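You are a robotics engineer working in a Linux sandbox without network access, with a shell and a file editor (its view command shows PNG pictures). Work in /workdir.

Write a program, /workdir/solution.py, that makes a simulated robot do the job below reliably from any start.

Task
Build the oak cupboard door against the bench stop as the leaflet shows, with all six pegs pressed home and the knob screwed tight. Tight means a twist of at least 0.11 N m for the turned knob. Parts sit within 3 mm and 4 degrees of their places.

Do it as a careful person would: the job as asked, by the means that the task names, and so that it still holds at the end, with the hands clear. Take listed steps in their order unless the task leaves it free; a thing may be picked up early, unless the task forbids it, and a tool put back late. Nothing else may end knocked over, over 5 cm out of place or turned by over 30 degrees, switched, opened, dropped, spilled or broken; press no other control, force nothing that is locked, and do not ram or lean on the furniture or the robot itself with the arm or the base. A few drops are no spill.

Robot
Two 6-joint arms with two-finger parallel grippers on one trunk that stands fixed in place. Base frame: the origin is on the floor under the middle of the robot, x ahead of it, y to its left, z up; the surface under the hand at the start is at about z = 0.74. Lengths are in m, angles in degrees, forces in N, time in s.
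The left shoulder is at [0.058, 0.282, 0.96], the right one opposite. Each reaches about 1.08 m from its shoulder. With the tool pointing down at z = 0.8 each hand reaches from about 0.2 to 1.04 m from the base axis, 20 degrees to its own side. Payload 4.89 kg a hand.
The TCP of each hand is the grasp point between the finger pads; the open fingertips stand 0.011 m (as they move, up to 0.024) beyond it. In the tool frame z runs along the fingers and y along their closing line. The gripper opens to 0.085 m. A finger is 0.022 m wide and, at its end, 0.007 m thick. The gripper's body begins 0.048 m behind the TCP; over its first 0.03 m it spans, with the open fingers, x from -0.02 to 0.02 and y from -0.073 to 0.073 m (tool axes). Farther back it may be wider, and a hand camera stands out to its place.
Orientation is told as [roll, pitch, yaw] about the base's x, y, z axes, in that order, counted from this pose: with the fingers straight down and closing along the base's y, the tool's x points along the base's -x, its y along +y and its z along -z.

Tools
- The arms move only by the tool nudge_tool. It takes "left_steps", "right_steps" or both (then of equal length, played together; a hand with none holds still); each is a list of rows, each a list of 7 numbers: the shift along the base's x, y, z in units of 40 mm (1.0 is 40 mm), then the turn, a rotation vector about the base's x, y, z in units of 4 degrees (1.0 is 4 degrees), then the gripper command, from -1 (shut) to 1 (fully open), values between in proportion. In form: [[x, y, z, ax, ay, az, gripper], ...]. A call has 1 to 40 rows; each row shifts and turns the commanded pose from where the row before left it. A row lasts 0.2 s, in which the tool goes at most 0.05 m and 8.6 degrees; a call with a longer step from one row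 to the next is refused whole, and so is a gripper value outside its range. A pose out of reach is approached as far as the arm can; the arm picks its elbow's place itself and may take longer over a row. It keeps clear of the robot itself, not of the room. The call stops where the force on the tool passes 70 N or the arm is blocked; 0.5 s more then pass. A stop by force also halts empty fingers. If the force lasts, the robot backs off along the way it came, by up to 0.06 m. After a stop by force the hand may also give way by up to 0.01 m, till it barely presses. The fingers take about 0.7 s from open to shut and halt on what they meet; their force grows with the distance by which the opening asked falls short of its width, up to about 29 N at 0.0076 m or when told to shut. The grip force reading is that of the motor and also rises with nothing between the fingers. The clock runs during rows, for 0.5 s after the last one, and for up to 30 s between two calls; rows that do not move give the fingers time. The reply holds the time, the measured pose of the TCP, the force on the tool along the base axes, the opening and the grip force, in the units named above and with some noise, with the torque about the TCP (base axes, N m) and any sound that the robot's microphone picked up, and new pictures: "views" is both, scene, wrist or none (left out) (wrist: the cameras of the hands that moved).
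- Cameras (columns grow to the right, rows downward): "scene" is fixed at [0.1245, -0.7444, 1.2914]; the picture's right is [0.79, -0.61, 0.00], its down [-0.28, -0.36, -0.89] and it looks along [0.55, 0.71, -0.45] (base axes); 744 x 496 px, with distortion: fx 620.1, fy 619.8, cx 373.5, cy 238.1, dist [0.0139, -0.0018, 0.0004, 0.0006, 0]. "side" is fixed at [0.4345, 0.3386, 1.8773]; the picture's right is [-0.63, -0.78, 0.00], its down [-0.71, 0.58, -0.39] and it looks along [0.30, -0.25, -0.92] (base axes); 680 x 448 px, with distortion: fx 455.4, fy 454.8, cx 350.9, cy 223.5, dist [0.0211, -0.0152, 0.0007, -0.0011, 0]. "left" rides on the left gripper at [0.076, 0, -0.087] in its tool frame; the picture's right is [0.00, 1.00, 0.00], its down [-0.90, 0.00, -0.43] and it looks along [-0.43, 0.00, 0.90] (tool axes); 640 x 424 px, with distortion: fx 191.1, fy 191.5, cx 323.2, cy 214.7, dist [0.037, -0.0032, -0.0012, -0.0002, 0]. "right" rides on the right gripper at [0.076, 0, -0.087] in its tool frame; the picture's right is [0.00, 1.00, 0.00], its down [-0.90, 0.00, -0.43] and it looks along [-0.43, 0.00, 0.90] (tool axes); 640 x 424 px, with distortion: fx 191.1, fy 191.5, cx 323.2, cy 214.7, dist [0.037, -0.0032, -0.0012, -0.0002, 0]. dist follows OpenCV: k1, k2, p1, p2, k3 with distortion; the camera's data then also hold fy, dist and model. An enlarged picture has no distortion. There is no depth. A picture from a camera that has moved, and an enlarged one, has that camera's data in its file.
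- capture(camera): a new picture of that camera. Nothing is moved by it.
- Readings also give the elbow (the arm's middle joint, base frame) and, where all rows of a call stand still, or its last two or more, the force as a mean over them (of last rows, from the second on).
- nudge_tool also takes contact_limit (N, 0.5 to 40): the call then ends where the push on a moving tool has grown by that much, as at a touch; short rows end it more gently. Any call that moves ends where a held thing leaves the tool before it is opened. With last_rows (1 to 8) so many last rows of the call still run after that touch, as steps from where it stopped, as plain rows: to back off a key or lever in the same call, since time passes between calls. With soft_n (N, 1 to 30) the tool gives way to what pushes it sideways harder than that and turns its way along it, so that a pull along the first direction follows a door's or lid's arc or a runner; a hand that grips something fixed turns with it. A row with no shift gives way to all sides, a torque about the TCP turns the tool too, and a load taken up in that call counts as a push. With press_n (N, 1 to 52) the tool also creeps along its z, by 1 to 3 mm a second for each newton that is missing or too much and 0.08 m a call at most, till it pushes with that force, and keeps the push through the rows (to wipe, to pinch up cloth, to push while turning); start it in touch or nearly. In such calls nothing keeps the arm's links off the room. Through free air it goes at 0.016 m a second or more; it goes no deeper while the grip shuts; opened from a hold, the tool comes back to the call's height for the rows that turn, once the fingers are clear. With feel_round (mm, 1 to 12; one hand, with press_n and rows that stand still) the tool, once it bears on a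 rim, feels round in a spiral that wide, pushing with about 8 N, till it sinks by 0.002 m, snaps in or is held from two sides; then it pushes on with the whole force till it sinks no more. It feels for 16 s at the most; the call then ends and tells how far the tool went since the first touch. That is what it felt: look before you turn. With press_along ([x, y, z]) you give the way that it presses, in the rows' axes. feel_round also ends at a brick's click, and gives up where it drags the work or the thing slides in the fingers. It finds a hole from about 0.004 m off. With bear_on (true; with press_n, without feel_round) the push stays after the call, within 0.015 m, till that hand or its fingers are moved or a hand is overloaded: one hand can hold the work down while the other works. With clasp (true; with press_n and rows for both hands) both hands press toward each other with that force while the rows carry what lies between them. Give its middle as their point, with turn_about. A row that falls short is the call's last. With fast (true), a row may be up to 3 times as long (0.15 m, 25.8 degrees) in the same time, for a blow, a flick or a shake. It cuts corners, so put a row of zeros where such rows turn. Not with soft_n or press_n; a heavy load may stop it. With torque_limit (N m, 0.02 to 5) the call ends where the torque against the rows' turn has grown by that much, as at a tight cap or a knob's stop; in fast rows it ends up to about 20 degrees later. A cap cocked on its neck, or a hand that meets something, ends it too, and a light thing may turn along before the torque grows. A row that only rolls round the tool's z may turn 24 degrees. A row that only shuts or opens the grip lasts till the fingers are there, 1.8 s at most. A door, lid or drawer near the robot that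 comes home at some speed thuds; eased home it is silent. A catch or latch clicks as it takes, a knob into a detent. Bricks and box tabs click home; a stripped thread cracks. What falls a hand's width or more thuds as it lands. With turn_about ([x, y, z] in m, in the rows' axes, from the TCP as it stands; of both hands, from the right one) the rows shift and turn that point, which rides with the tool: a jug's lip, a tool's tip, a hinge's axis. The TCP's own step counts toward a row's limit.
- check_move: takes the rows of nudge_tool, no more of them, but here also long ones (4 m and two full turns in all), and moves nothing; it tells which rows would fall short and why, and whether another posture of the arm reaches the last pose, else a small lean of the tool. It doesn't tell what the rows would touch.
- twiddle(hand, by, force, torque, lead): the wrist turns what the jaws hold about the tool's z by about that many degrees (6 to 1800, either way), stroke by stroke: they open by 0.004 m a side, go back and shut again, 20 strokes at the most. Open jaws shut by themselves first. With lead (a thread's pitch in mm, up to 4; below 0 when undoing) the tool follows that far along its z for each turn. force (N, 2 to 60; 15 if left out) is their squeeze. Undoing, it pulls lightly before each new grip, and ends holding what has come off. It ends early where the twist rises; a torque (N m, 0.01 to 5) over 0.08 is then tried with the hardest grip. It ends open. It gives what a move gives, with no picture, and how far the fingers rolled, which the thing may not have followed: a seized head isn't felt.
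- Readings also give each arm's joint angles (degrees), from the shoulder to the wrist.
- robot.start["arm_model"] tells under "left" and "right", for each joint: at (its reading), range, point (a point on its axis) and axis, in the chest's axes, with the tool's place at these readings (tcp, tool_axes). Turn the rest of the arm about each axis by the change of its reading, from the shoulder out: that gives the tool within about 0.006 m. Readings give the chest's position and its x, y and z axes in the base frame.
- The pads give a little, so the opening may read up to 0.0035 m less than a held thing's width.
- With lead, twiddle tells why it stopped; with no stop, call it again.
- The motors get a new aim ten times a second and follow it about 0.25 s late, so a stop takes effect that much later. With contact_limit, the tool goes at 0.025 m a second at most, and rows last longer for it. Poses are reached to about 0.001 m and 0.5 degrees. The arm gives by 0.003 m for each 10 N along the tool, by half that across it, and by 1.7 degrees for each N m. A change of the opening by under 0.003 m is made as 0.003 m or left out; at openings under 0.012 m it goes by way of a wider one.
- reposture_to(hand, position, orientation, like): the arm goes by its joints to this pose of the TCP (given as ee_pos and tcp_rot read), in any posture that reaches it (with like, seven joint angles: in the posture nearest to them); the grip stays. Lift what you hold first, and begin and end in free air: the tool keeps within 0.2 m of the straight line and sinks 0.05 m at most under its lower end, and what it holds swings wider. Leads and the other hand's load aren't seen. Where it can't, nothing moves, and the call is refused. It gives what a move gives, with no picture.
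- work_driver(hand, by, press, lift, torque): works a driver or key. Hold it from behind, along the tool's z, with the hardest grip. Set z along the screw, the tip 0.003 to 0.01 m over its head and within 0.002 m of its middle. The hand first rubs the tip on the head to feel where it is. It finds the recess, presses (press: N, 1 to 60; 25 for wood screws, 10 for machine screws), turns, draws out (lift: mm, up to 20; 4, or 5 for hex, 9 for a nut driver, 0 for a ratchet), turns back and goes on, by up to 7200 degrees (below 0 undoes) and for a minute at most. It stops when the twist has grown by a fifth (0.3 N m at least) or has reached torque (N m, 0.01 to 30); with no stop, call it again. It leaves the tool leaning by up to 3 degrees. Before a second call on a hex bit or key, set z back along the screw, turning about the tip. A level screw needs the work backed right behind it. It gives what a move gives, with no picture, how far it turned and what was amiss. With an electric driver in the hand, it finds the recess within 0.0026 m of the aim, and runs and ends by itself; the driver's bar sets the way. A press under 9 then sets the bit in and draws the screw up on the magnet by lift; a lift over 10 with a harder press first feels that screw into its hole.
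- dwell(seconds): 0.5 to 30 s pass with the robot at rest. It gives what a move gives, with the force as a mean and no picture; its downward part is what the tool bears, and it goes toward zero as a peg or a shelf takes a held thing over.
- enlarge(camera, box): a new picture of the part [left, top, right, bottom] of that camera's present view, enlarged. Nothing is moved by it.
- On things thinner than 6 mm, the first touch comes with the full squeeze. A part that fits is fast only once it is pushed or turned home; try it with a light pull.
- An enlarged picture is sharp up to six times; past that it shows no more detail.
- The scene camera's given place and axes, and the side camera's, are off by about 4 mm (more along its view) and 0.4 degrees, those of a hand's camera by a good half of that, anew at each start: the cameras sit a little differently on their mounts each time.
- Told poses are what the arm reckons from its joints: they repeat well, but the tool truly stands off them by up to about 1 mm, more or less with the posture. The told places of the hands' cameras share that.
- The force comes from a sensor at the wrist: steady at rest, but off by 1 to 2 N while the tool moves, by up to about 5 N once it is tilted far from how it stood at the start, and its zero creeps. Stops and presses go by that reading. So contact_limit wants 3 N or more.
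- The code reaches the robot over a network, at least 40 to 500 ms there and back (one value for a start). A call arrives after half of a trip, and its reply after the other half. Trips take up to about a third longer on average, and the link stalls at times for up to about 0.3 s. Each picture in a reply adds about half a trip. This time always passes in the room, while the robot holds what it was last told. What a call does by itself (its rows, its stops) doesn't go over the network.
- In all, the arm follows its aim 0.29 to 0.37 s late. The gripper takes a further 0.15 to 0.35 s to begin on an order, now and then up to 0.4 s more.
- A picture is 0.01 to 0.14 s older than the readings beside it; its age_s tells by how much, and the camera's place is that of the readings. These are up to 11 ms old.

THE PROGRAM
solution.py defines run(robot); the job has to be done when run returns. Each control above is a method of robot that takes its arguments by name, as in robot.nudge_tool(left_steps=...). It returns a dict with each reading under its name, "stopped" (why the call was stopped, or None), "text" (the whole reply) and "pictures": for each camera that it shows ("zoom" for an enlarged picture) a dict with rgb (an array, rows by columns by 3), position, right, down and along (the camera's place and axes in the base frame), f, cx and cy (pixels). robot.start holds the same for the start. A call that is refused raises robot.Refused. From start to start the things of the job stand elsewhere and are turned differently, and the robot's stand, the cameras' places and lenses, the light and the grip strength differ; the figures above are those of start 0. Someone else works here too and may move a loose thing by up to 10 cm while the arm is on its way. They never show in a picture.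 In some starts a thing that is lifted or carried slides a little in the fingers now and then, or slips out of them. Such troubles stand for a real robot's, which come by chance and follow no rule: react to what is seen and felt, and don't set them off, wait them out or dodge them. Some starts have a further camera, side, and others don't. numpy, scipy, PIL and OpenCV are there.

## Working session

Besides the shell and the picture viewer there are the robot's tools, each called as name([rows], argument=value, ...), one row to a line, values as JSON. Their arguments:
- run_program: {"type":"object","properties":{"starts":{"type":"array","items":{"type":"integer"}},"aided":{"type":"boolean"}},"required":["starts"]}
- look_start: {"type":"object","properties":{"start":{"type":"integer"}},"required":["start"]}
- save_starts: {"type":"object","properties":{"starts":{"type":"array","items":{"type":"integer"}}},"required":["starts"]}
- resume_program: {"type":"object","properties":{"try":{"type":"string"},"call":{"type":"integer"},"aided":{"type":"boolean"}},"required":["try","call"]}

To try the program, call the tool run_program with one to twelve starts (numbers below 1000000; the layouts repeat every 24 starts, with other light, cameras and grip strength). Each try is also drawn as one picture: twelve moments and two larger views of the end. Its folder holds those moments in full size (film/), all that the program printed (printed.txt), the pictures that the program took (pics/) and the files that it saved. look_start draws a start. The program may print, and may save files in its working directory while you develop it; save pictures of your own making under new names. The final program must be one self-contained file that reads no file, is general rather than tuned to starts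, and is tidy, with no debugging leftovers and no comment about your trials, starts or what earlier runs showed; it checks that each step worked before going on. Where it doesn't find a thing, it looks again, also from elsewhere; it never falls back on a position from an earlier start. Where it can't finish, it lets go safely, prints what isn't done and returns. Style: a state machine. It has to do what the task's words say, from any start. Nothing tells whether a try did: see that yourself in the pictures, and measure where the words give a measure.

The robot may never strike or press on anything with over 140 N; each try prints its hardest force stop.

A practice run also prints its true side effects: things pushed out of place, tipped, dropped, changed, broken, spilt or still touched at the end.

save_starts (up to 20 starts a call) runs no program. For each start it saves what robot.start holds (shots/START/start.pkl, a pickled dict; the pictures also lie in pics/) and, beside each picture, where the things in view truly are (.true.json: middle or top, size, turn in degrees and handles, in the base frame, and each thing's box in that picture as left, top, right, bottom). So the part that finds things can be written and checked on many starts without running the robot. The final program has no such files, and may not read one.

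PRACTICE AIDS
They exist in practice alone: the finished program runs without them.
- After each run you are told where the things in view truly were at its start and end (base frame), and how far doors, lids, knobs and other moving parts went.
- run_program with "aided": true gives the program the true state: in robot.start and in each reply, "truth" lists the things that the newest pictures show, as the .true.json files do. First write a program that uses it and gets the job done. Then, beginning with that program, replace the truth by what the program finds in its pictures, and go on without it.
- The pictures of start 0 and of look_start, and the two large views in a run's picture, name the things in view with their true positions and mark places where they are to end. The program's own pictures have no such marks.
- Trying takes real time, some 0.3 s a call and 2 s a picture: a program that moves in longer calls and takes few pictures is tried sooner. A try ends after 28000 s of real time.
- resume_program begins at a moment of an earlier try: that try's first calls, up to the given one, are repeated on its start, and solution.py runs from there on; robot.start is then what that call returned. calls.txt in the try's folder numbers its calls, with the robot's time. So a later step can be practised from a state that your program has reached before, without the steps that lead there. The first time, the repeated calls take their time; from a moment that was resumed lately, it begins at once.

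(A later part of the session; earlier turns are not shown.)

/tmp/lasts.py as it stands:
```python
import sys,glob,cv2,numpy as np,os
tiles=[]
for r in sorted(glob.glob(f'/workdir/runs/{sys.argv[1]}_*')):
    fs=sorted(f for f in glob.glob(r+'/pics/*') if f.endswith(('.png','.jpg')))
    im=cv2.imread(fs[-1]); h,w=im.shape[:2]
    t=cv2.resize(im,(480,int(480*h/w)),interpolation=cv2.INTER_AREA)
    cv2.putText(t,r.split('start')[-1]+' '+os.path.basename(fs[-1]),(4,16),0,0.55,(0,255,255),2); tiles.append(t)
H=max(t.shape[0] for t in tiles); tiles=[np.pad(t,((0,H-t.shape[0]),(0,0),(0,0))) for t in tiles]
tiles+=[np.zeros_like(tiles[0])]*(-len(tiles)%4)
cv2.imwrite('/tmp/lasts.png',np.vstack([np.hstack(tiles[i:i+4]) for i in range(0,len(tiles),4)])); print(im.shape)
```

run_program(starts=[500064,500065,500066,500067,500068,500069,500070,500071,500072,500073,500074,500075])

```text
start 500064: the program ran to its end; ended at 1160 s after 487 calls; force stops 0; side effects: none; picture: runs/046_start500064/film.png
truly, at the start (base frame, m): closing stile middle [0.544, 0.102, 0.755], turned 91.0 degrees; end rail middle [0.676, 0.403, 0.75], turned -6.0 degrees; middle rail middle [0.686, 0.007, 0.75], turned -59.0 degrees; end rail middle [0.897, 0.421, 0.75], turned 10.0 degrees; tongued board middle [0.57, -0.21, 0.75], turned 174.0 degrees; tongued board middle [0.566, -0.334, 0.75], turned -141.0 degrees; tongued board middle [0.658, -0.135, 0.75], turned 87.0 degrees; tongued board middle [0.685, -0.285, 0.75], turned -110.0 degrees; tongued board middle [0.73, -0.157, 0.75], turned -87.0 degrees; tongued board middle [0.883, -0.37, 0.75], turned -29.0 degrees; joint peg middle [0.745, 0.424, 0.747], turned 65.0 degrees; joint peg middle [0.853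, 0.239, 0.747], turned -71.0 degrees; joint peg middle [0.779, 0.295, 0.762], turned -90.0 degrees; joint peg middle [0.821, 0.385, 0.762], turned -90.0 degrees; joint peg middle [0.821, 0.34, 0.762], turned -90.0 degrees; joint peg middle [0.915, 0.289, 0.747], turned 35.0 degrees
truly, at the end (base frame, m): closing stile middle [0.669, 0.052, 0.755], turned 90.0 degrees; end rail middle [0.75, 0.176, 0.75], turned -91.0 degrees; middle rail middle [0.75, 0.051, 0.75], turned -90.0 degrees; end rail middle [0.75, -0.074, 0.75], turned 90.0 degrees; tongued board middle [0.79, 0.113, 0.75], turned -91.0 degrees; tongued board middle [0.709, -0.01, 0.75], turned 90.0 degrees; tongued board middle [0.75, 0.114, 0.75], turned 89.0 degrees; tongued board middle [0.749, -0.011, 0.75], turned -90.0 degrees; tongued board middle [0.789, -0.012, 0.75], turned -90.0 degrees; tongued board middle [0.71, 0.115, 0.75], turned -91.0 degrees; joint peg middle [0.674, -0.073, 0.76], turned 60.0 degrees; joint peg middle [0.674, 0.177, 0.76], turned 128.0 degrees; joint peg middle [0.826, 0.05, 0.76], turned -91.0 degrees; joint peg middle [0.674, 0.052, 0.76], turned -89.0 degrees; joint peg middle [0.826, 0.175, 0.76], turned -90.0 degrees; joint peg middle [0.826, -0.075, 0.76], turned 80.0 degrees
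the boards in their grooves: stopped in row 5 (right hand): the held thing left the tool; the commanded pose is now the measured one
the knob screwed tight: the knob has slid in the fingers
The door is built.

start 500065: the program ran to its end; ended at 1096 s after 454 calls; force stops 0; side effects: none; picture: runs/046_start500065/film.png
truly, at the start (base frame, m): closing stile middle [0.695, -0.008, 0.755], turned -163.0 degrees; end rail middle [0.753, 0.114, 0.75], turned -88.0 degrees; middle rail middle [0.673, 0.242, 0.75], turned -92.0 degrees; end rail middle [0.648, 0.363, 0.75], turned 69.0 degrees; tongued board middle [0.629, -0.145, 0.75], turned 105.0 degrees; tongued board middle [0.616, -0.392, 0.75], turned 31.0 degrees; tongued board middle [0.722, -0.241, 0.75], turned -94.0 degrees; tongued board middle [0.723, -0.407, 0.75], turned 95.0 degrees; tongued board middle [0.805, -0.278, 0.75], turned 104.0 degrees; tongued board middle [0.885, -0.427, 0.75], turned 130.0 degrees; joint peg middle [0.828, 0.394, 0.747], turned 91.0 degrees; joint peg middle [0.829, 0.29, 0.762], turned -90.0 degrees; joint peg middle [0.838, 0.174, 0.747], turned 171.0 degrees; joint peg middle [0.964, 0.387, 0.747], turned -51.0 degrees; joint peg middle [0.993, 0.309, 0.747], turned -55.0 degrees; joint peg middle [0.871, 0.245, 0.762], turned -90.0 degrees
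truly, at the end (base frame, m): closing stile middle [0.719, 0.002, 0.755], turned 90.0 degrees; end rail middle [0.8, 0.126, 0.75], turned -90.0 degrees; middle rail middle [0.8, 0.001, 0.75], turned -90.0 degrees; end rail middle [0.8, -0.124, 0.75], turned 90.0 degrees; tongued board middle [0.84, -0.062, 0.75], turned 90.0 degrees; tongued board middle [0.76, -0.061, 0.75], turned -90.0 degrees; tongued board middle [0.84, 0.063, 0.75], turned -90.0 degrees; tongued board middle [0.8, 0.064, 0.75], turned 90.0 degrees; tongued board middle [0.8, -0.061, 0.75], turned 90.0 degrees; tongued board middle [0.76, 0.064, 0.75], turned 90.0 degrees; joint peg middle [0.724, -0.123, 0.76], turned 72.0 degrees; joint peg middle [0.724, 0.002, 0.76], turned -89.0 degrees; joint peg middle [0.876, 0.0, 0.76], turned 76.0 degrees; joint peg middle [0.724, 0.127, 0.76], turned -77.0 degrees; joint peg middle [0.876, -0.125, 0.76], turned 103.0 degrees; joint peg middle [0.876, 0.125, 0.76], turned -90.0 degrees
the rails in the hinge stile: the board is not where it was
The door is built.

start 500066: the program ran to its end; ended at 1160 s after 528 calls; force stops 0; side effects: none; picture: runs/046_start500066/film.png
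truly, at the start (base frame, m): closing stile middle [0.454, 0.017, 0.755], turned -95.0 degrees; end rail middle [0.543, 0.304, 0.75], turned -96.0 degrees; middle rail middle [0.595, 0.093, 0.75], turned -79.0 degrees; end rail middle [0.487, 0.462, 0.75], turned 28.0 degrees; tongued board middle [0.442, -0.246, 0.75], turned -87.0 degrees; tongued board middle [0.478, -0.384, 0.75], turned -111.0 degrees; tongued board middle [0.607, -0.111, 0.75], turned -89.0 degrees; tongued board middle [0.582, -0.397, 0.75], turned -131.0 degrees; tongued board middle [0.66, -0.254, 0.75], turned -5.0 degrees; tongued board middle [0.751, -0.417, 0.75], turned -66.0 degrees; joint peg middle [0.629, 0.242, 0.747], turned -4.0 degrees; joint peg middle [0.679, 0.29, 0.762], turned -90.0 degrees; joint peg middle [0.783, 0.164, 0.747], turned 115.0 degrees; joint peg middle [0.839, 0.323, 0.747], turned 53.0 degrees; joint peg middle [0.956, 0.234, 0.747], turned -33.0 degrees; joint peg middle [0.639, 0.16, 0.747], turned -170.0 degrees
truly, at the end (base frame, m): closing stile middle [0.569, 0.0, 0.755], turned 90.0 degrees; end rail middle [0.65, 0.125, 0.75], turned -90.0 degrees; middle rail middle [0.65, 0.0, 0.75], turned -90.0 degrees; end rail middle [0.65, -0.125, 0.75], turned 90.0 degrees; tongued board middle [0.69, 0.062, 0.75], turned -90.0 degrees; tongued board middle [0.65, 0.062, 0.75], turned -90.0 degrees; tongued board middle [0.69, -0.063, 0.75], turned -90.0 degrees; tongued board middle [0.61, -0.063, 0.75], turned -90.0 degrees; tongued board middle [0.65, -0.063, 0.75], turned -90.0 degrees; tongued board middle [0.61, 0.062, 0.75], turned -90.0 degrees; joint peg middle [0.726, 0.125, 0.76], turned 44.0 degrees; joint peg middle [0.726, 0.0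, 0.76], turned -90.0 degrees; joint peg middle [0.574, -0.125, 0.76], turned 23.0 degrees; joint peg middle [0.574, 0.0, 0.76], turned 62.0 degrees; joint peg middle [0.574, 0.125, 0.76], turned -61.0 degrees; joint peg middle [0.726, -0.125, 0.76], turned 151.0 degrees
calibrating the cameras: the left camera could not be calibrated
the rails in the hinge stile: stopped in row 6 (left hand): the held thing left the tool; the commanded pose is now the measured one
the boards in their grooves: stopped in row 11 (right hand): the held thing left the tool; the commanded pose is now the measured one
The door is built.

start 500067: the program ran to its end; ended at 1064 s after 465 calls; force stops 0; side effects: none; picture: runs/046_start500067/film.png
truly, at the start (base frame, m): closing stile middle [0.597, -0.047, 0.755], turned 88.0 degrees; end rail middle [0.738, 0.209, 0.75], turned 10.0 degrees; middle rail middle [0.76, -0.097, 0.75], turned -144.0 degrees; end rail middle [0.708, 0.402, 0.75], turned -66.0 degrees; tongued board middle [0.62, -0.334, 0.75], turned -123.0 degrees; tongued board middle [0.644, -0.556, 0.75], turned 81.0 degrees; tongued board middle [0.71, -0.267, 0.75], turned -90.0 degrees; tongued board middle [0.728, -0.523, 0.75], turned -71.0 degrees; tongued board middle [0.833, -0.298, 0.75], turned 144.0 degrees; tongued board middle [0.901, -0.472, 0.75], turned 79.0 degrees; joint peg middle [0.829, 0.285, 0.762], turned -90.0 degrees; joint peg middle [0.829, 0.24, 0.762], turned -90.0 degrees; joint peg middle [0.676, 0.119, 0.747], turned -53.0 degrees; joint peg middle [0.88, 0.349, 0.747], turned 178.0 degrees; joint peg middle [0.934, 0.224, 0.747], turned 52.0 degrees; joint peg middle [0.761, 0.019, 0.747], turned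 -153.0 degrees
truly, at the end (base frame, m): closing stile middle [0.719, -0.051, 0.755], turned 90.0 degrees; end rail middle [0.8, -0.175, 0.75], turned 90.0 degrees; middle rail middle [0.8, -0.05, 0.75], turned -90.0 degrees; end rail middle [0.8, 0.075, 0.75], turned -90.0 degrees; tongued board middle [0.8, -0.112, 0.75], turned -90.0 degrees; tongued board middle [0.76, 0.013, 0.75], turned 90.0 degrees; tongued board middle [0.84, -0.112, 0.75], turned -90.0 degrees; tongued board middle [0.76, -0.112, 0.75], turned -90.0 degrees; tongued board middle [0.84, 0.013, 0.75], turned 90.0 degrees; tongued board middle [0.8, 0.013, 0.75], turned 90.0 degrees; joint peg middle [0.724, -0.051, 0.76], turned -89.0 degrees; joint peg middle [0.876, 0.074, 0.76], turned -90.0 degrees; joint peg middle [0.876, -0.176, 0.76], turned -160.0 degrees; joint peg middle [0.724, -0.176, 0.76], turned -156.0 degrees; joint peg middle [0.724, 0.074, 0.76], turned 58.0 degrees; joint peg middle [0.876, -0.051, 0.76], turned 171.0 degrees
the rails in the hinge stile: the rail is not home
The door is built.

start 500068: the program ran to its end; ended at 1190 s after 493 calls; force stops 0; side effects: none; picture: runs/046_start500068/film.png
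truly, at the start (base frame, m): closing stile middle [0.62, 0.046, 0.755], turned 91.0 degrees; end rail middle [0.603, 0.466, 0.75], turned -11.0 degrees; middle rail middle [0.746, 0.022, 0.75], turned 44.0 degrees; end rail middle [0.806, 0.535, 0.75], turned -5.0 degrees; tongued board middle [0.615, -0.232, 0.75], turned 130.0 degrees; tongued board middle [0.663, -0.493, 0.75], turned 95.0 degrees; tongued board middle [0.718, -0.208, 0.75], turned -84.0 degrees; tongued board middle [0.678, -0.362, 0.75], turned 60.0 degrees; tongued board middle [0.858, -0.172, 0.75], turned -81.0 degrees; tongued board middle [0.805, -0.302, 0.75], turned 99.0 degrees; joint peg middle [0.829, 0.385, 0.762], turned -90.0 degrees; joint peg middle [0.757, 0.328, 0.747], turned -134.0 degrees; joint peg middle [0.693, 0.177, 0.747], turned -171.0 degrees; joint peg middle [1.069, 0.286, 0.747], turned 116.0 degrees; joint peg middle [1.012, 0.318, 0.747], turned 112.0 degrees; joint peg middle [0.822, 0.135, 0.747], turned 120.0 degrees
truly, at the end (base frame, m): closing stile middle [0.719, 0.051, 0.755], turned 90.0 degrees; end rail middle [0.8, -0.074, 0.75], turned 90.0 degrees; middle rail middle [0.8, 0.051, 0.75], turned -90.0 degrees; end rail middle [0.8, 0.176, 0.75], turned -90.0 degrees; tongued board middle [0.799, -0.011, 0.75], turned 90.0 degrees; tongued board middle [0.76, 0.114, 0.75], turned 90.0 degrees; tongued board middle [0.839, -0.012, 0.75], turned -90.0 degrees; tongued board middle [0.759, -0.011, 0.75], turned 90.0 degrees; tongued board middle [0.84, 0.113, 0.75], turned -91.0 degrees; tongued board middle [0.8, 0.113, 0.75], turned 90.0 degrees; joint peg middle [0.876, 0.05, 0.76], turned -90.0 degrees; joint peg middle [0.724, 0.051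, 0.76], turned -140.0 degrees; joint peg middle [0.876, 0.175, 0.76], turned -148.0 degrees; joint peg middle [0.724, 0.176, 0.76], turned 39.0 degrees; joint peg middle [0.724, -0.074, 0.76], turned 62.0 degrees; joint peg middle [0.876, -0.075, 0.76], turned 155.0 degrees
the rails in the hinge stile: the rail is not where it was
The door is built.

start 500069: the program ran to its end; ended at 1079 s after 426 calls; force stops 0; side effects: none; picture: runs/046_start500069/film.png
truly, at the start (base frame, m): closing stile middle [0.482, 0.089, 0.755], turned 91.0 degrees; end rail middle [0.639, 0.024, 0.75], turned 157.0 degrees; middle rail middle [0.572, 0.326, 0.75], turned -69.0 degrees; end rail middle [0.579, 0.504, 0.75], turned -36.0 degrees; tongued board middle [0.52, -0.195, 0.75], turned 86.0 degrees; tongued board middle [0.59, -0.493, 0.75], turned 79.0 degrees; tongued board middle [0.599, -0.183, 0.75], turned -70.0 degrees; tongued board middle [0.582, -0.327, 0.75], turned -83.0 degrees; tongued board middle [0.708, -0.242, 0.75], turned -84.0 degrees; tongued board middle [0.82, -0.372, 0.75], turned -30.0 degrees; joint peg middle [0.701, 0.443, 0.747], turned 23.0 degrees; joint peg middle [0.705, 0.325, 0.762], turned -99.0 degrees; joint peg middle [0.698, 0.28, 0.762], turned -99.0 degrees; joint peg middle [0.766, 0.43, 0.747], turned -128.0 degrees; joint peg middle [0.747, 0.318, 0.762], turned -99.0 degrees; joint peg middle [0.815, 0.296, 0.747], turned -170.0 degrees
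truly, at the end (base frame, m): closing stile middle [0.619, 0.051, 0.755], turned 90.0 degrees; end rail middle [0.7, -0.074, 0.75], turned 90.0 degrees; middle rail middle [0.7, 0.051, 0.75], turned -90.0 degrees; end rail middle [0.7, 0.176, 0.75], turned -90.0 degrees; tongued board middle [0.74, 0.113, 0.75], turned 90.0 degrees; tongued board middle [0.66, 0.114, 0.75], turned 90.0 degrees; tongued board middle [0.739, -0.012, 0.75], turned -90.0 degrees; tongued board middle [0.699, -0.011, 0.75], turned -90.0 degrees; tongued board middle [0.7, 0.114, 0.75], turned -90.0 degrees; tongued board middle [0.659, -0.011, 0.75], turned -90.0 degrees; joint peg middle [0.624, 0.051, 0.76], turned 24.0 degrees; joint peg middle [0.776, 0.176, 0.76], turned -99.0 degrees; joint peg middle [0.776, 0.051, 0.76], turned -98.0 degrees; joint peg middle [0.624, 0.176, 0.76], turned -120.0 degrees; joint peg middle [0.776, -0.074, 0.76], turned -99.0 degrees; joint peg middle [0.624, -0.074, 0.76], turned -68.0 degrees
the boards in their grooves: the board is not where it was
The door is built.

start 500070: the program ran to its end; ended at 1211 s after 474 calls; force stops 0; side effects: none; picture: runs/046_start500070/film.png
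truly, at the start (base frame, m): closing stile middle [0.496, 0.115, 0.755], turned 95.0 degrees; end rail middle [0.637, 0.584, 0.75], turned -88.0 degrees; middle rail middle [0.653, 0.116, 0.75], turned -42.0 degrees; end rail middle [0.577, 0.335, 0.75], turned 76.0 degrees; tongued board middle [0.473, -0.137, 0.75], turned -87.0 degrees; tongued board middle [0.605, -0.377, 0.75], turned 2.0 degrees; tongued board middle [0.598, -0.078, 0.75], turned 60.0 degrees; tongued board middle [0.567, -0.223, 0.75], turned 65.0 degrees; tongued board middle [0.764, -0.143, 0.75], turned -82.0 degrees; tongued board middle [0.791, -0.365, 0.75], turned -139.0 degrees; joint peg middle [0.729, 0.435, 0.762], turned -90.0 degrees; joint peg middle [0.689, 0.452, 0.747], turned -118.0 degrees; joint peg middle [0.729, 0.345, 0.762], turned -90.0 degrees; joint peg middle [0.858, 0.454, 0.747], turned 61.0 degrees; joint peg middle [0.823, 0.392, 0.747], turned -130.0 degrees; joint peg middle [0.935, 0.383, 0.747], turned -99.0 degrees
truly, at the end (base frame, m): closing stile middle [0.619, 0.101, 0.755], turned 90.0 degrees; end rail middle [0.7, -0.024, 0.75], turned 90.0 degrees; middle rail middle [0.7, 0.101, 0.75], turned -90.0 degrees; end rail middle [0.7, 0.226, 0.75], turned -90.0 degrees; tongued board middle [0.701, 0.038, 0.75], turned -90.0 degrees; tongued board middle [0.66, 0.039, 0.75], turned -90.0 degrees; tongued board middle [0.741, 0.038, 0.75], turned 90.0 degrees; tongued board middle [0.701, 0.163, 0.75], turned 90.0 degrees; tongued board middle [0.741, 0.163, 0.75], turned -90.0 degrees; tongued board middle [0.66, 0.163, 0.75], turned -90.0 degrees; joint peg middle [0.776, -0.025, 0.76], turned -90.0 degrees; joint peg middle [0.624, -0.024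, 0.76], turned -83.0 degrees; joint peg middle [0.776, 0.1, 0.76], turned -89.0 degrees; joint peg middle [0.776, 0.225, 0.76], turned 58.0 degrees; joint peg middle [0.624, 0.101, 0.76], turned 72.0 degrees; joint peg middle [0.624, 0.226, 0.76], turned -98.0 degrees
the rails in the hinge stile: the board is not where it was
The door is built.

start 500071: the program ran to its end; ended at 1090 s after 495 calls; force stops 0; side effects: none; picture: runs/046_start500071/film.png
truly, at the start (base frame, m): closing stile middle [0.492, 0.023, 0.755], turned 92.0 degrees; end rail middle [0.568, 0.341, 0.75], turned -86.0 degrees; middle rail middle [0.589, 0.256, 0.75], turned -94.0 degrees; end rail middle [0.661, 0.51, 0.75], turned -74.0 degrees; tongued board middle [0.514, -0.211, 0.75], turned -163.0 degrees; tongued board middle [0.549, -0.369, 0.75], turned -98.0 degrees; tongued board middle [0.718, 0.004, 0.75], turned -92.0 degrees; tongued board middle [0.626, -0.36, 0.75], turned -102.0 degrees; tongued board middle [0.667, -0.173, 0.75], turned 73.0 degrees; tongued board middle [0.721, -0.338, 0.75], turned -110.0 degrees; joint peg middle [0.687, 0.381, 0.747], turned -110.0 degrees; joint peg middle [0.729, 0.34, 0.762], turned -90.0 degrees; joint peg middle [0.625, 0.107, 0.747], turned 144.0 degrees; joint peg middle [0.786, 0.431, 0.747], turned 155.0 degrees; joint peg middle [0.942, 0.334, 0.747], turned 34.0 degrees; joint peg middle [0.826, 0.306, 0.747], turned -26.0 degrees
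truly, at the end (base frame, m): closing stile middle [0.619, 0.048, 0.755], turned 90.0 degrees; end rail middle [0.7, 0.174, 0.75], turned -90.0 degrees; middle rail middle [0.7, 0.049, 0.75], turned -90.0 degrees; end rail middle [0.7, -0.076, 0.75], turned 90.0 degrees; tongued board middle [0.701, -0.014, 0.75], turned 90.0 degrees; tongued board middle [0.66, 0.111, 0.75], turned -90.0 degrees; tongued board middle [0.74, 0.111, 0.75], turned -90.0 degrees; tongued board middle [0.661, -0.014, 0.75], turned -90.0 degrees; tongued board middle [0.741, -0.014, 0.75], turned 90.0 degrees; tongued board middle [0.7, 0.111, 0.75], turned -90.0 degrees; joint peg middle [0.776, 0.174, 0.76], turned -125.0 degrees; joint peg middle [0.776, 0.049, 0.76], turned -90.0 degrees; joint peg middle [0.624, -0.077, 0.76], turned 90.0 degrees; joint peg middle [0.624, 0.173, 0.76], turned 120.0 degrees; joint peg middle [0.776, -0.076, 0.76], turned 77.0 degrees; joint peg middle [0.624, 0.048, 0.76], turned 18.0 degrees
the rails in the hinge stile: the board is not where it was
The door is built.

start 500072: the program ran to its end; ended at 1042 s after 426 calls; force stops 0; side effects: none; picture: runs/046_start500072/film.png
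truly, at the start (base frame, m): closing stile middle [0.565, 0.061, 0.755], turned -74.0 degrees; end rail middle [0.606, 0.306, 0.75], turned -109.0 degrees; middle rail middle [0.72, 0.056, 0.75], turned -42.0 degrees; end rail middle [0.64, 0.494, 0.75], turned 155.0 degrees; tongued board middle [0.583, -0.183, 0.75], turned -107.0 degrees; tongued board middle [0.571, -0.384, 0.75], turned -99.0 degrees; tongued board middle [0.678, -0.252, 0.75], turned -90.0 degrees; tongued board middle [0.684, -0.442, 0.75], turned 109.0 degrees; tongued board middle [0.756, -0.222, 0.75], turned -72.0 degrees; tongued board middle [0.819, -0.335, 0.75], turned -148.0 degrees; joint peg middle [0.794, 0.481, 0.747], turned -59.0 degrees; joint peg middle [0.709, 0.382, 0.747], turned -3.0 degrees; joint peg middle [0.779, 0.295, 0.762], turned -90.0 degrees; joint peg middle [0.915, 0.416, 0.747], turned -157.0 degrees; joint peg middle [0.86, 0.419, 0.747], turned 98.0 degrees; joint peg middle [0.75, 0.19, 0.747], turned 84.0 degrees
truly, at the end (base frame, m): closing stile middle [0.669, 0.051, 0.755], turned 90.0 degrees; end rail middle [0.75, -0.074, 0.75], turned 90.0 degrees; middle rail middle [0.75, 0.051, 0.75], turned -90.0 degrees; end rail middle [0.75, 0.176, 0.75], turned -90.0 degrees; tongued board middle [0.79, -0.012, 0.75], turned -90.0 degrees; tongued board middle [0.75, 0.113, 0.75], turned -90.0 degrees; tongued board middle [0.79, 0.113, 0.75], turned -90.0 degrees; tongued board middle [0.71, -0.011, 0.75], turned 90.0 degrees; tongued board middle [0.75, -0.012, 0.75], turned -90.0 degrees; tongued board middle [0.71, 0.114, 0.75], turned 90.0 degrees; joint peg middle [0.674, 0.051, 0.76], turned -80.0 degrees; joint peg middle [0.826, 0.176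, 0.76], turned 62.0 degrees; joint peg middle [0.826, 0.051, 0.76], turned -90.0 degrees; joint peg middle [0.674, -0.074, 0.76], turned -115.0 degrees; joint peg middle [0.674, 0.176, 0.76], turned 96.0 degrees; joint peg middle [0.826, -0.074, 0.76], turned 81.0 degrees
The door is built.

start 500073: the program ran to its end; ended at 1254 s after 496 calls; force stops 0; side effects: none; picture: runs/046_start500073/film.png
truly, at the start (base frame, m): closing stile middle [0.741, -0.024, 0.755], turned 93.0 degrees; end rail middle [0.686, 0.267, 0.75], turned -145.0 degrees; middle rail middle [0.604, 0.065, 0.75], turned 20.0 degrees; end rail middle [0.731, 0.535, 0.75], turned 28.0 degrees; tongued board middle [0.614, -0.208, 0.75], turned 52.0 degrees; tongued board middle [0.675, -0.36, 0.75], turned 131.0 degrees; tongued board middle [0.718, -0.242, 0.75], turned -89.0 degrees; tongued board middle [0.873, -0.511, 0.75], turned 21.0 degrees; tongued board middle [0.833, -0.219, 0.75], turned 103.0 degrees; tongued board middle [0.949, -0.339, 0.75], turned 145.0 degrees; joint peg middle [0.952, 0.434, 0.747], turned -35.0 degrees; joint peg middle [0.933, 0.165, 0.747], turned -56.0 degrees; joint peg middle [0.828, 0.173, 0.747], turned 51.0 degrees; joint peg middle [0.84, 0.388, 0.747], turned -66.0 degrees; joint peg middle [1.07, 0.208, 0.747], turned -64.0 degrees; joint peg middle [0.908, 0.25, 0.747], turned -38.0 degrees
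truly, at the end (base frame, m): closing stile middle [0.719, 0.0, 0.755], turned 90.0 degrees; end rail middle [0.8, 0.126, 0.75], turned -90.0 degrees; middle rail middle [0.8, 0.001, 0.75], turned -90.0 degrees; end rail middle [0.8, -0.124, 0.75], turned 90.0 degrees; tongued board middle [0.84, -0.062, 0.75], turned 90.0 degrees; tongued board middle [0.8, 0.064, 0.75], turned 90.0 degrees; tongued board middle [0.84, 0.063, 0.75], turned -90.0 degrees; tongued board middle [0.76, 0.063, 0.75], turned -90.0 degrees; tongued board middle [0.8, -0.061, 0.75], turned 90.0 degrees; tongued board middle [0.76, -0.062, 0.75], turned 90.0 degrees; joint peg middle [0.876, 0.126, 0.76], turned 79.0 degrees; joint peg middle [0.724, 0.0, 0.76], turned -82.0 degrees; joint peg middle [0.876, 0.001, 0.76], turned 143.0 degrees; joint peg middle [0.876, -0.124, 0.76], turned -179.0 degrees; joint peg middle [0.724, 0.125, 0.76], turned -106.0 degrees; joint peg middle [0.724, -0.125, 0.76], turned -56.0 degrees
the rails in the hinge stile: the rail is not home
The door is built.

start 500074: the program ran to its end; ended at 934 s after 414 calls; force stops 0; side effects: none; picture: runs/046_start500074/film.png
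truly, at the start (base frame, m): closing stile middle [0.52, 0.138, 0.755], turned -63.0 degrees; end rail middle [0.528, 0.346, 0.75], turned 91.0 degrees; middle rail middle [0.857, 0.351, 0.75], turned 22.0 degrees; end rail middle [0.486, 0.441, 0.75], turned -69.0 degrees; tongued board middle [0.498, -0.074, 0.75], turned -97.0 degrees; tongued board middle [0.483, -0.295, 0.75], turned -78.0 degrees; tongued board middle [0.57, -0.186, 0.75], turned -97.0 degrees; tongued board middle [0.576, -0.363, 0.75], turned -173.0 degrees; tongued board middle [0.624, -0.098, 0.75], turned -1.0 degrees; tongued board middle [0.781, -0.265, 0.75], turned -166.0 degrees; joint peg middle [0.726, 0.534, 0.747], turned -176.0 degrees; joint peg middle [0.64, 0.423, 0.747], turned -19.0 degrees; joint peg middle [0.678, 0.293, 0.762], turned -93.0 degrees; joint peg middle [0.739, 0.447, 0.747], turned -118.0 degrees; joint peg middle [0.723, 0.336, 0.762], turned -93.0 degrees; joint peg middle [0.72, 0.291, 0.762], turned -93.0 degrees
truly, at the end (base frame, m): closing stile middle [0.569, 0.051, 0.755], turned 90.0 degrees; end rail middle [0.65, -0.074, 0.75], turned 90.0 degrees; middle rail middle [0.65, 0.051, 0.75], turned 90.0 degrees; end rail middle [0.65, 0.176, 0.75], turned -90.0 degrees; tongued board middle [0.691, -0.012, 0.75], turned -90.0 degrees; tongued board middle [0.651, 0.114, 0.75], turned -90.0 degrees; tongued board middle [0.651, -0.011, 0.75], turned -90.0 degrees; tongued board middle [0.611, 0.114, 0.75], turned 90.0 degrees; tongued board middle [0.691, 0.113, 0.75], turned -90.0 degrees; tongued board middle [0.611, -0.011, 0.75], turned 90.0 degrees; joint peg middle [0.574, -0.074, 0.76], turned 180.0 degrees; joint peg middle [0.574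, 0.051, 0.76], turned -20.0 degrees; joint peg middle [0.726, -0.075, 0.76], turned -93.0 degrees; joint peg middle [0.574, 0.176, 0.76], turned -123.0 degrees; joint peg middle [0.726, 0.175, 0.76], turned -93.0 degrees; joint peg middle [0.726, 0.05, 0.76], turned -94.0 degrees
The door is built.

start 500075: the program ran to its end; ended at 1027 s after 423 calls; force stops 0; side effects: none; picture: runs/046_start500075/film.png
truly, at the start (base frame, m): closing stile middle [0.454, -0.087, 0.755], turned 92.0 degrees; end rail middle [0.519, 0.19, 0.75], turned -98.0 degrees; middle rail middle [0.594, 0.007, 0.75], turned 27.0 degrees; end rail middle [0.638, 0.429, 0.75], turned 54.0 degrees; tongued board middle [0.486, -0.304, 0.75], turned 127.0 degrees; tongued board middle [0.493, -0.463, 0.75], turned -103.0 degrees; tongued board middle [0.637, -0.149, 0.75], turned -28.0 degrees; tongued board middle [0.582, -0.379, 0.75], turned -90.0 degrees; tongued board middle [0.686, -0.266, 0.75], turned -82.0 degrees; tongued board middle [0.671, -0.468, 0.75], turned -118.0 degrees; joint peg middle [0.665, 0.319, 0.762], turned -91.0 degrees; joint peg middle [0.664, 0.274, 0.762], turned -91.0 degrees; joint peg middle [0.81, 0.087, 0.747], turned 58.0 degrees; joint peg middle [0.783, 0.282, 0.747], turned 151.0 degrees; joint peg middle [0.893, 0.122, 0.747], turned -20.0 degrees; joint peg middle [0.763, 0.141, 0.747], turned -142.0 degrees
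truly, at the end (base frame, m): closing stile middle [0.569, -0.051, 0.755], turned 90.0 degrees; end rail middle [0.65, 0.074, 0.75], turned -90.0 degrees; middle rail middle [0.65, -0.051, 0.75], turned 90.0 degrees; end rail middle [0.65, -0.176, 0.75], turned 90.0 degrees; tongued board middle [0.69, -0.113, 0.75], turned 90.0 degrees; tongued board middle [0.61, -0.113, 0.75], turned -90.0 degrees; tongued board middle [0.65, -0.113, 0.75], turned -90.0 degrees; tongued board middle [0.65, 0.012, 0.75], turned -90.0 degrees; tongued board middle [0.69, 0.012, 0.75], turned -90.0 degrees; tongued board middle [0.61, 0.012, 0.75], turned -90.0 degrees; joint peg middle [0.726, -0.176, 0.76], turned -90.0 degrees; joint peg middle [0.726, -0.051, 0.76], turned -91.0 degrees; joint peg middle [0.574, -0.051, 0.76], turned 73.0 degrees; joint peg middle [0.574, -0.176, 0.76], turned 158.0 degrees; joint peg middle [0.574, 0.074, 0.76], turned -20.0 degrees; joint peg middle [0.726, 0.074, 0.76], turned -143.0 degrees
The door is built.
```

```bash
cd /workdir; md5sum solution.py; python3 /tmp/lasts.py 046; python3 - <<'EOF'
import cv2
im=cv2.imread('/tmp/lasts.png'); cv2.imwrite('/tmp/lasts.png',cv2.resize(im,None,fx=.7,fy=.7,interpolation=cv2.INTER_AREA))
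EOF
```

```text
de4438c4cb754e16703f667300184a33  solution.py
(422, 640, 3)
```

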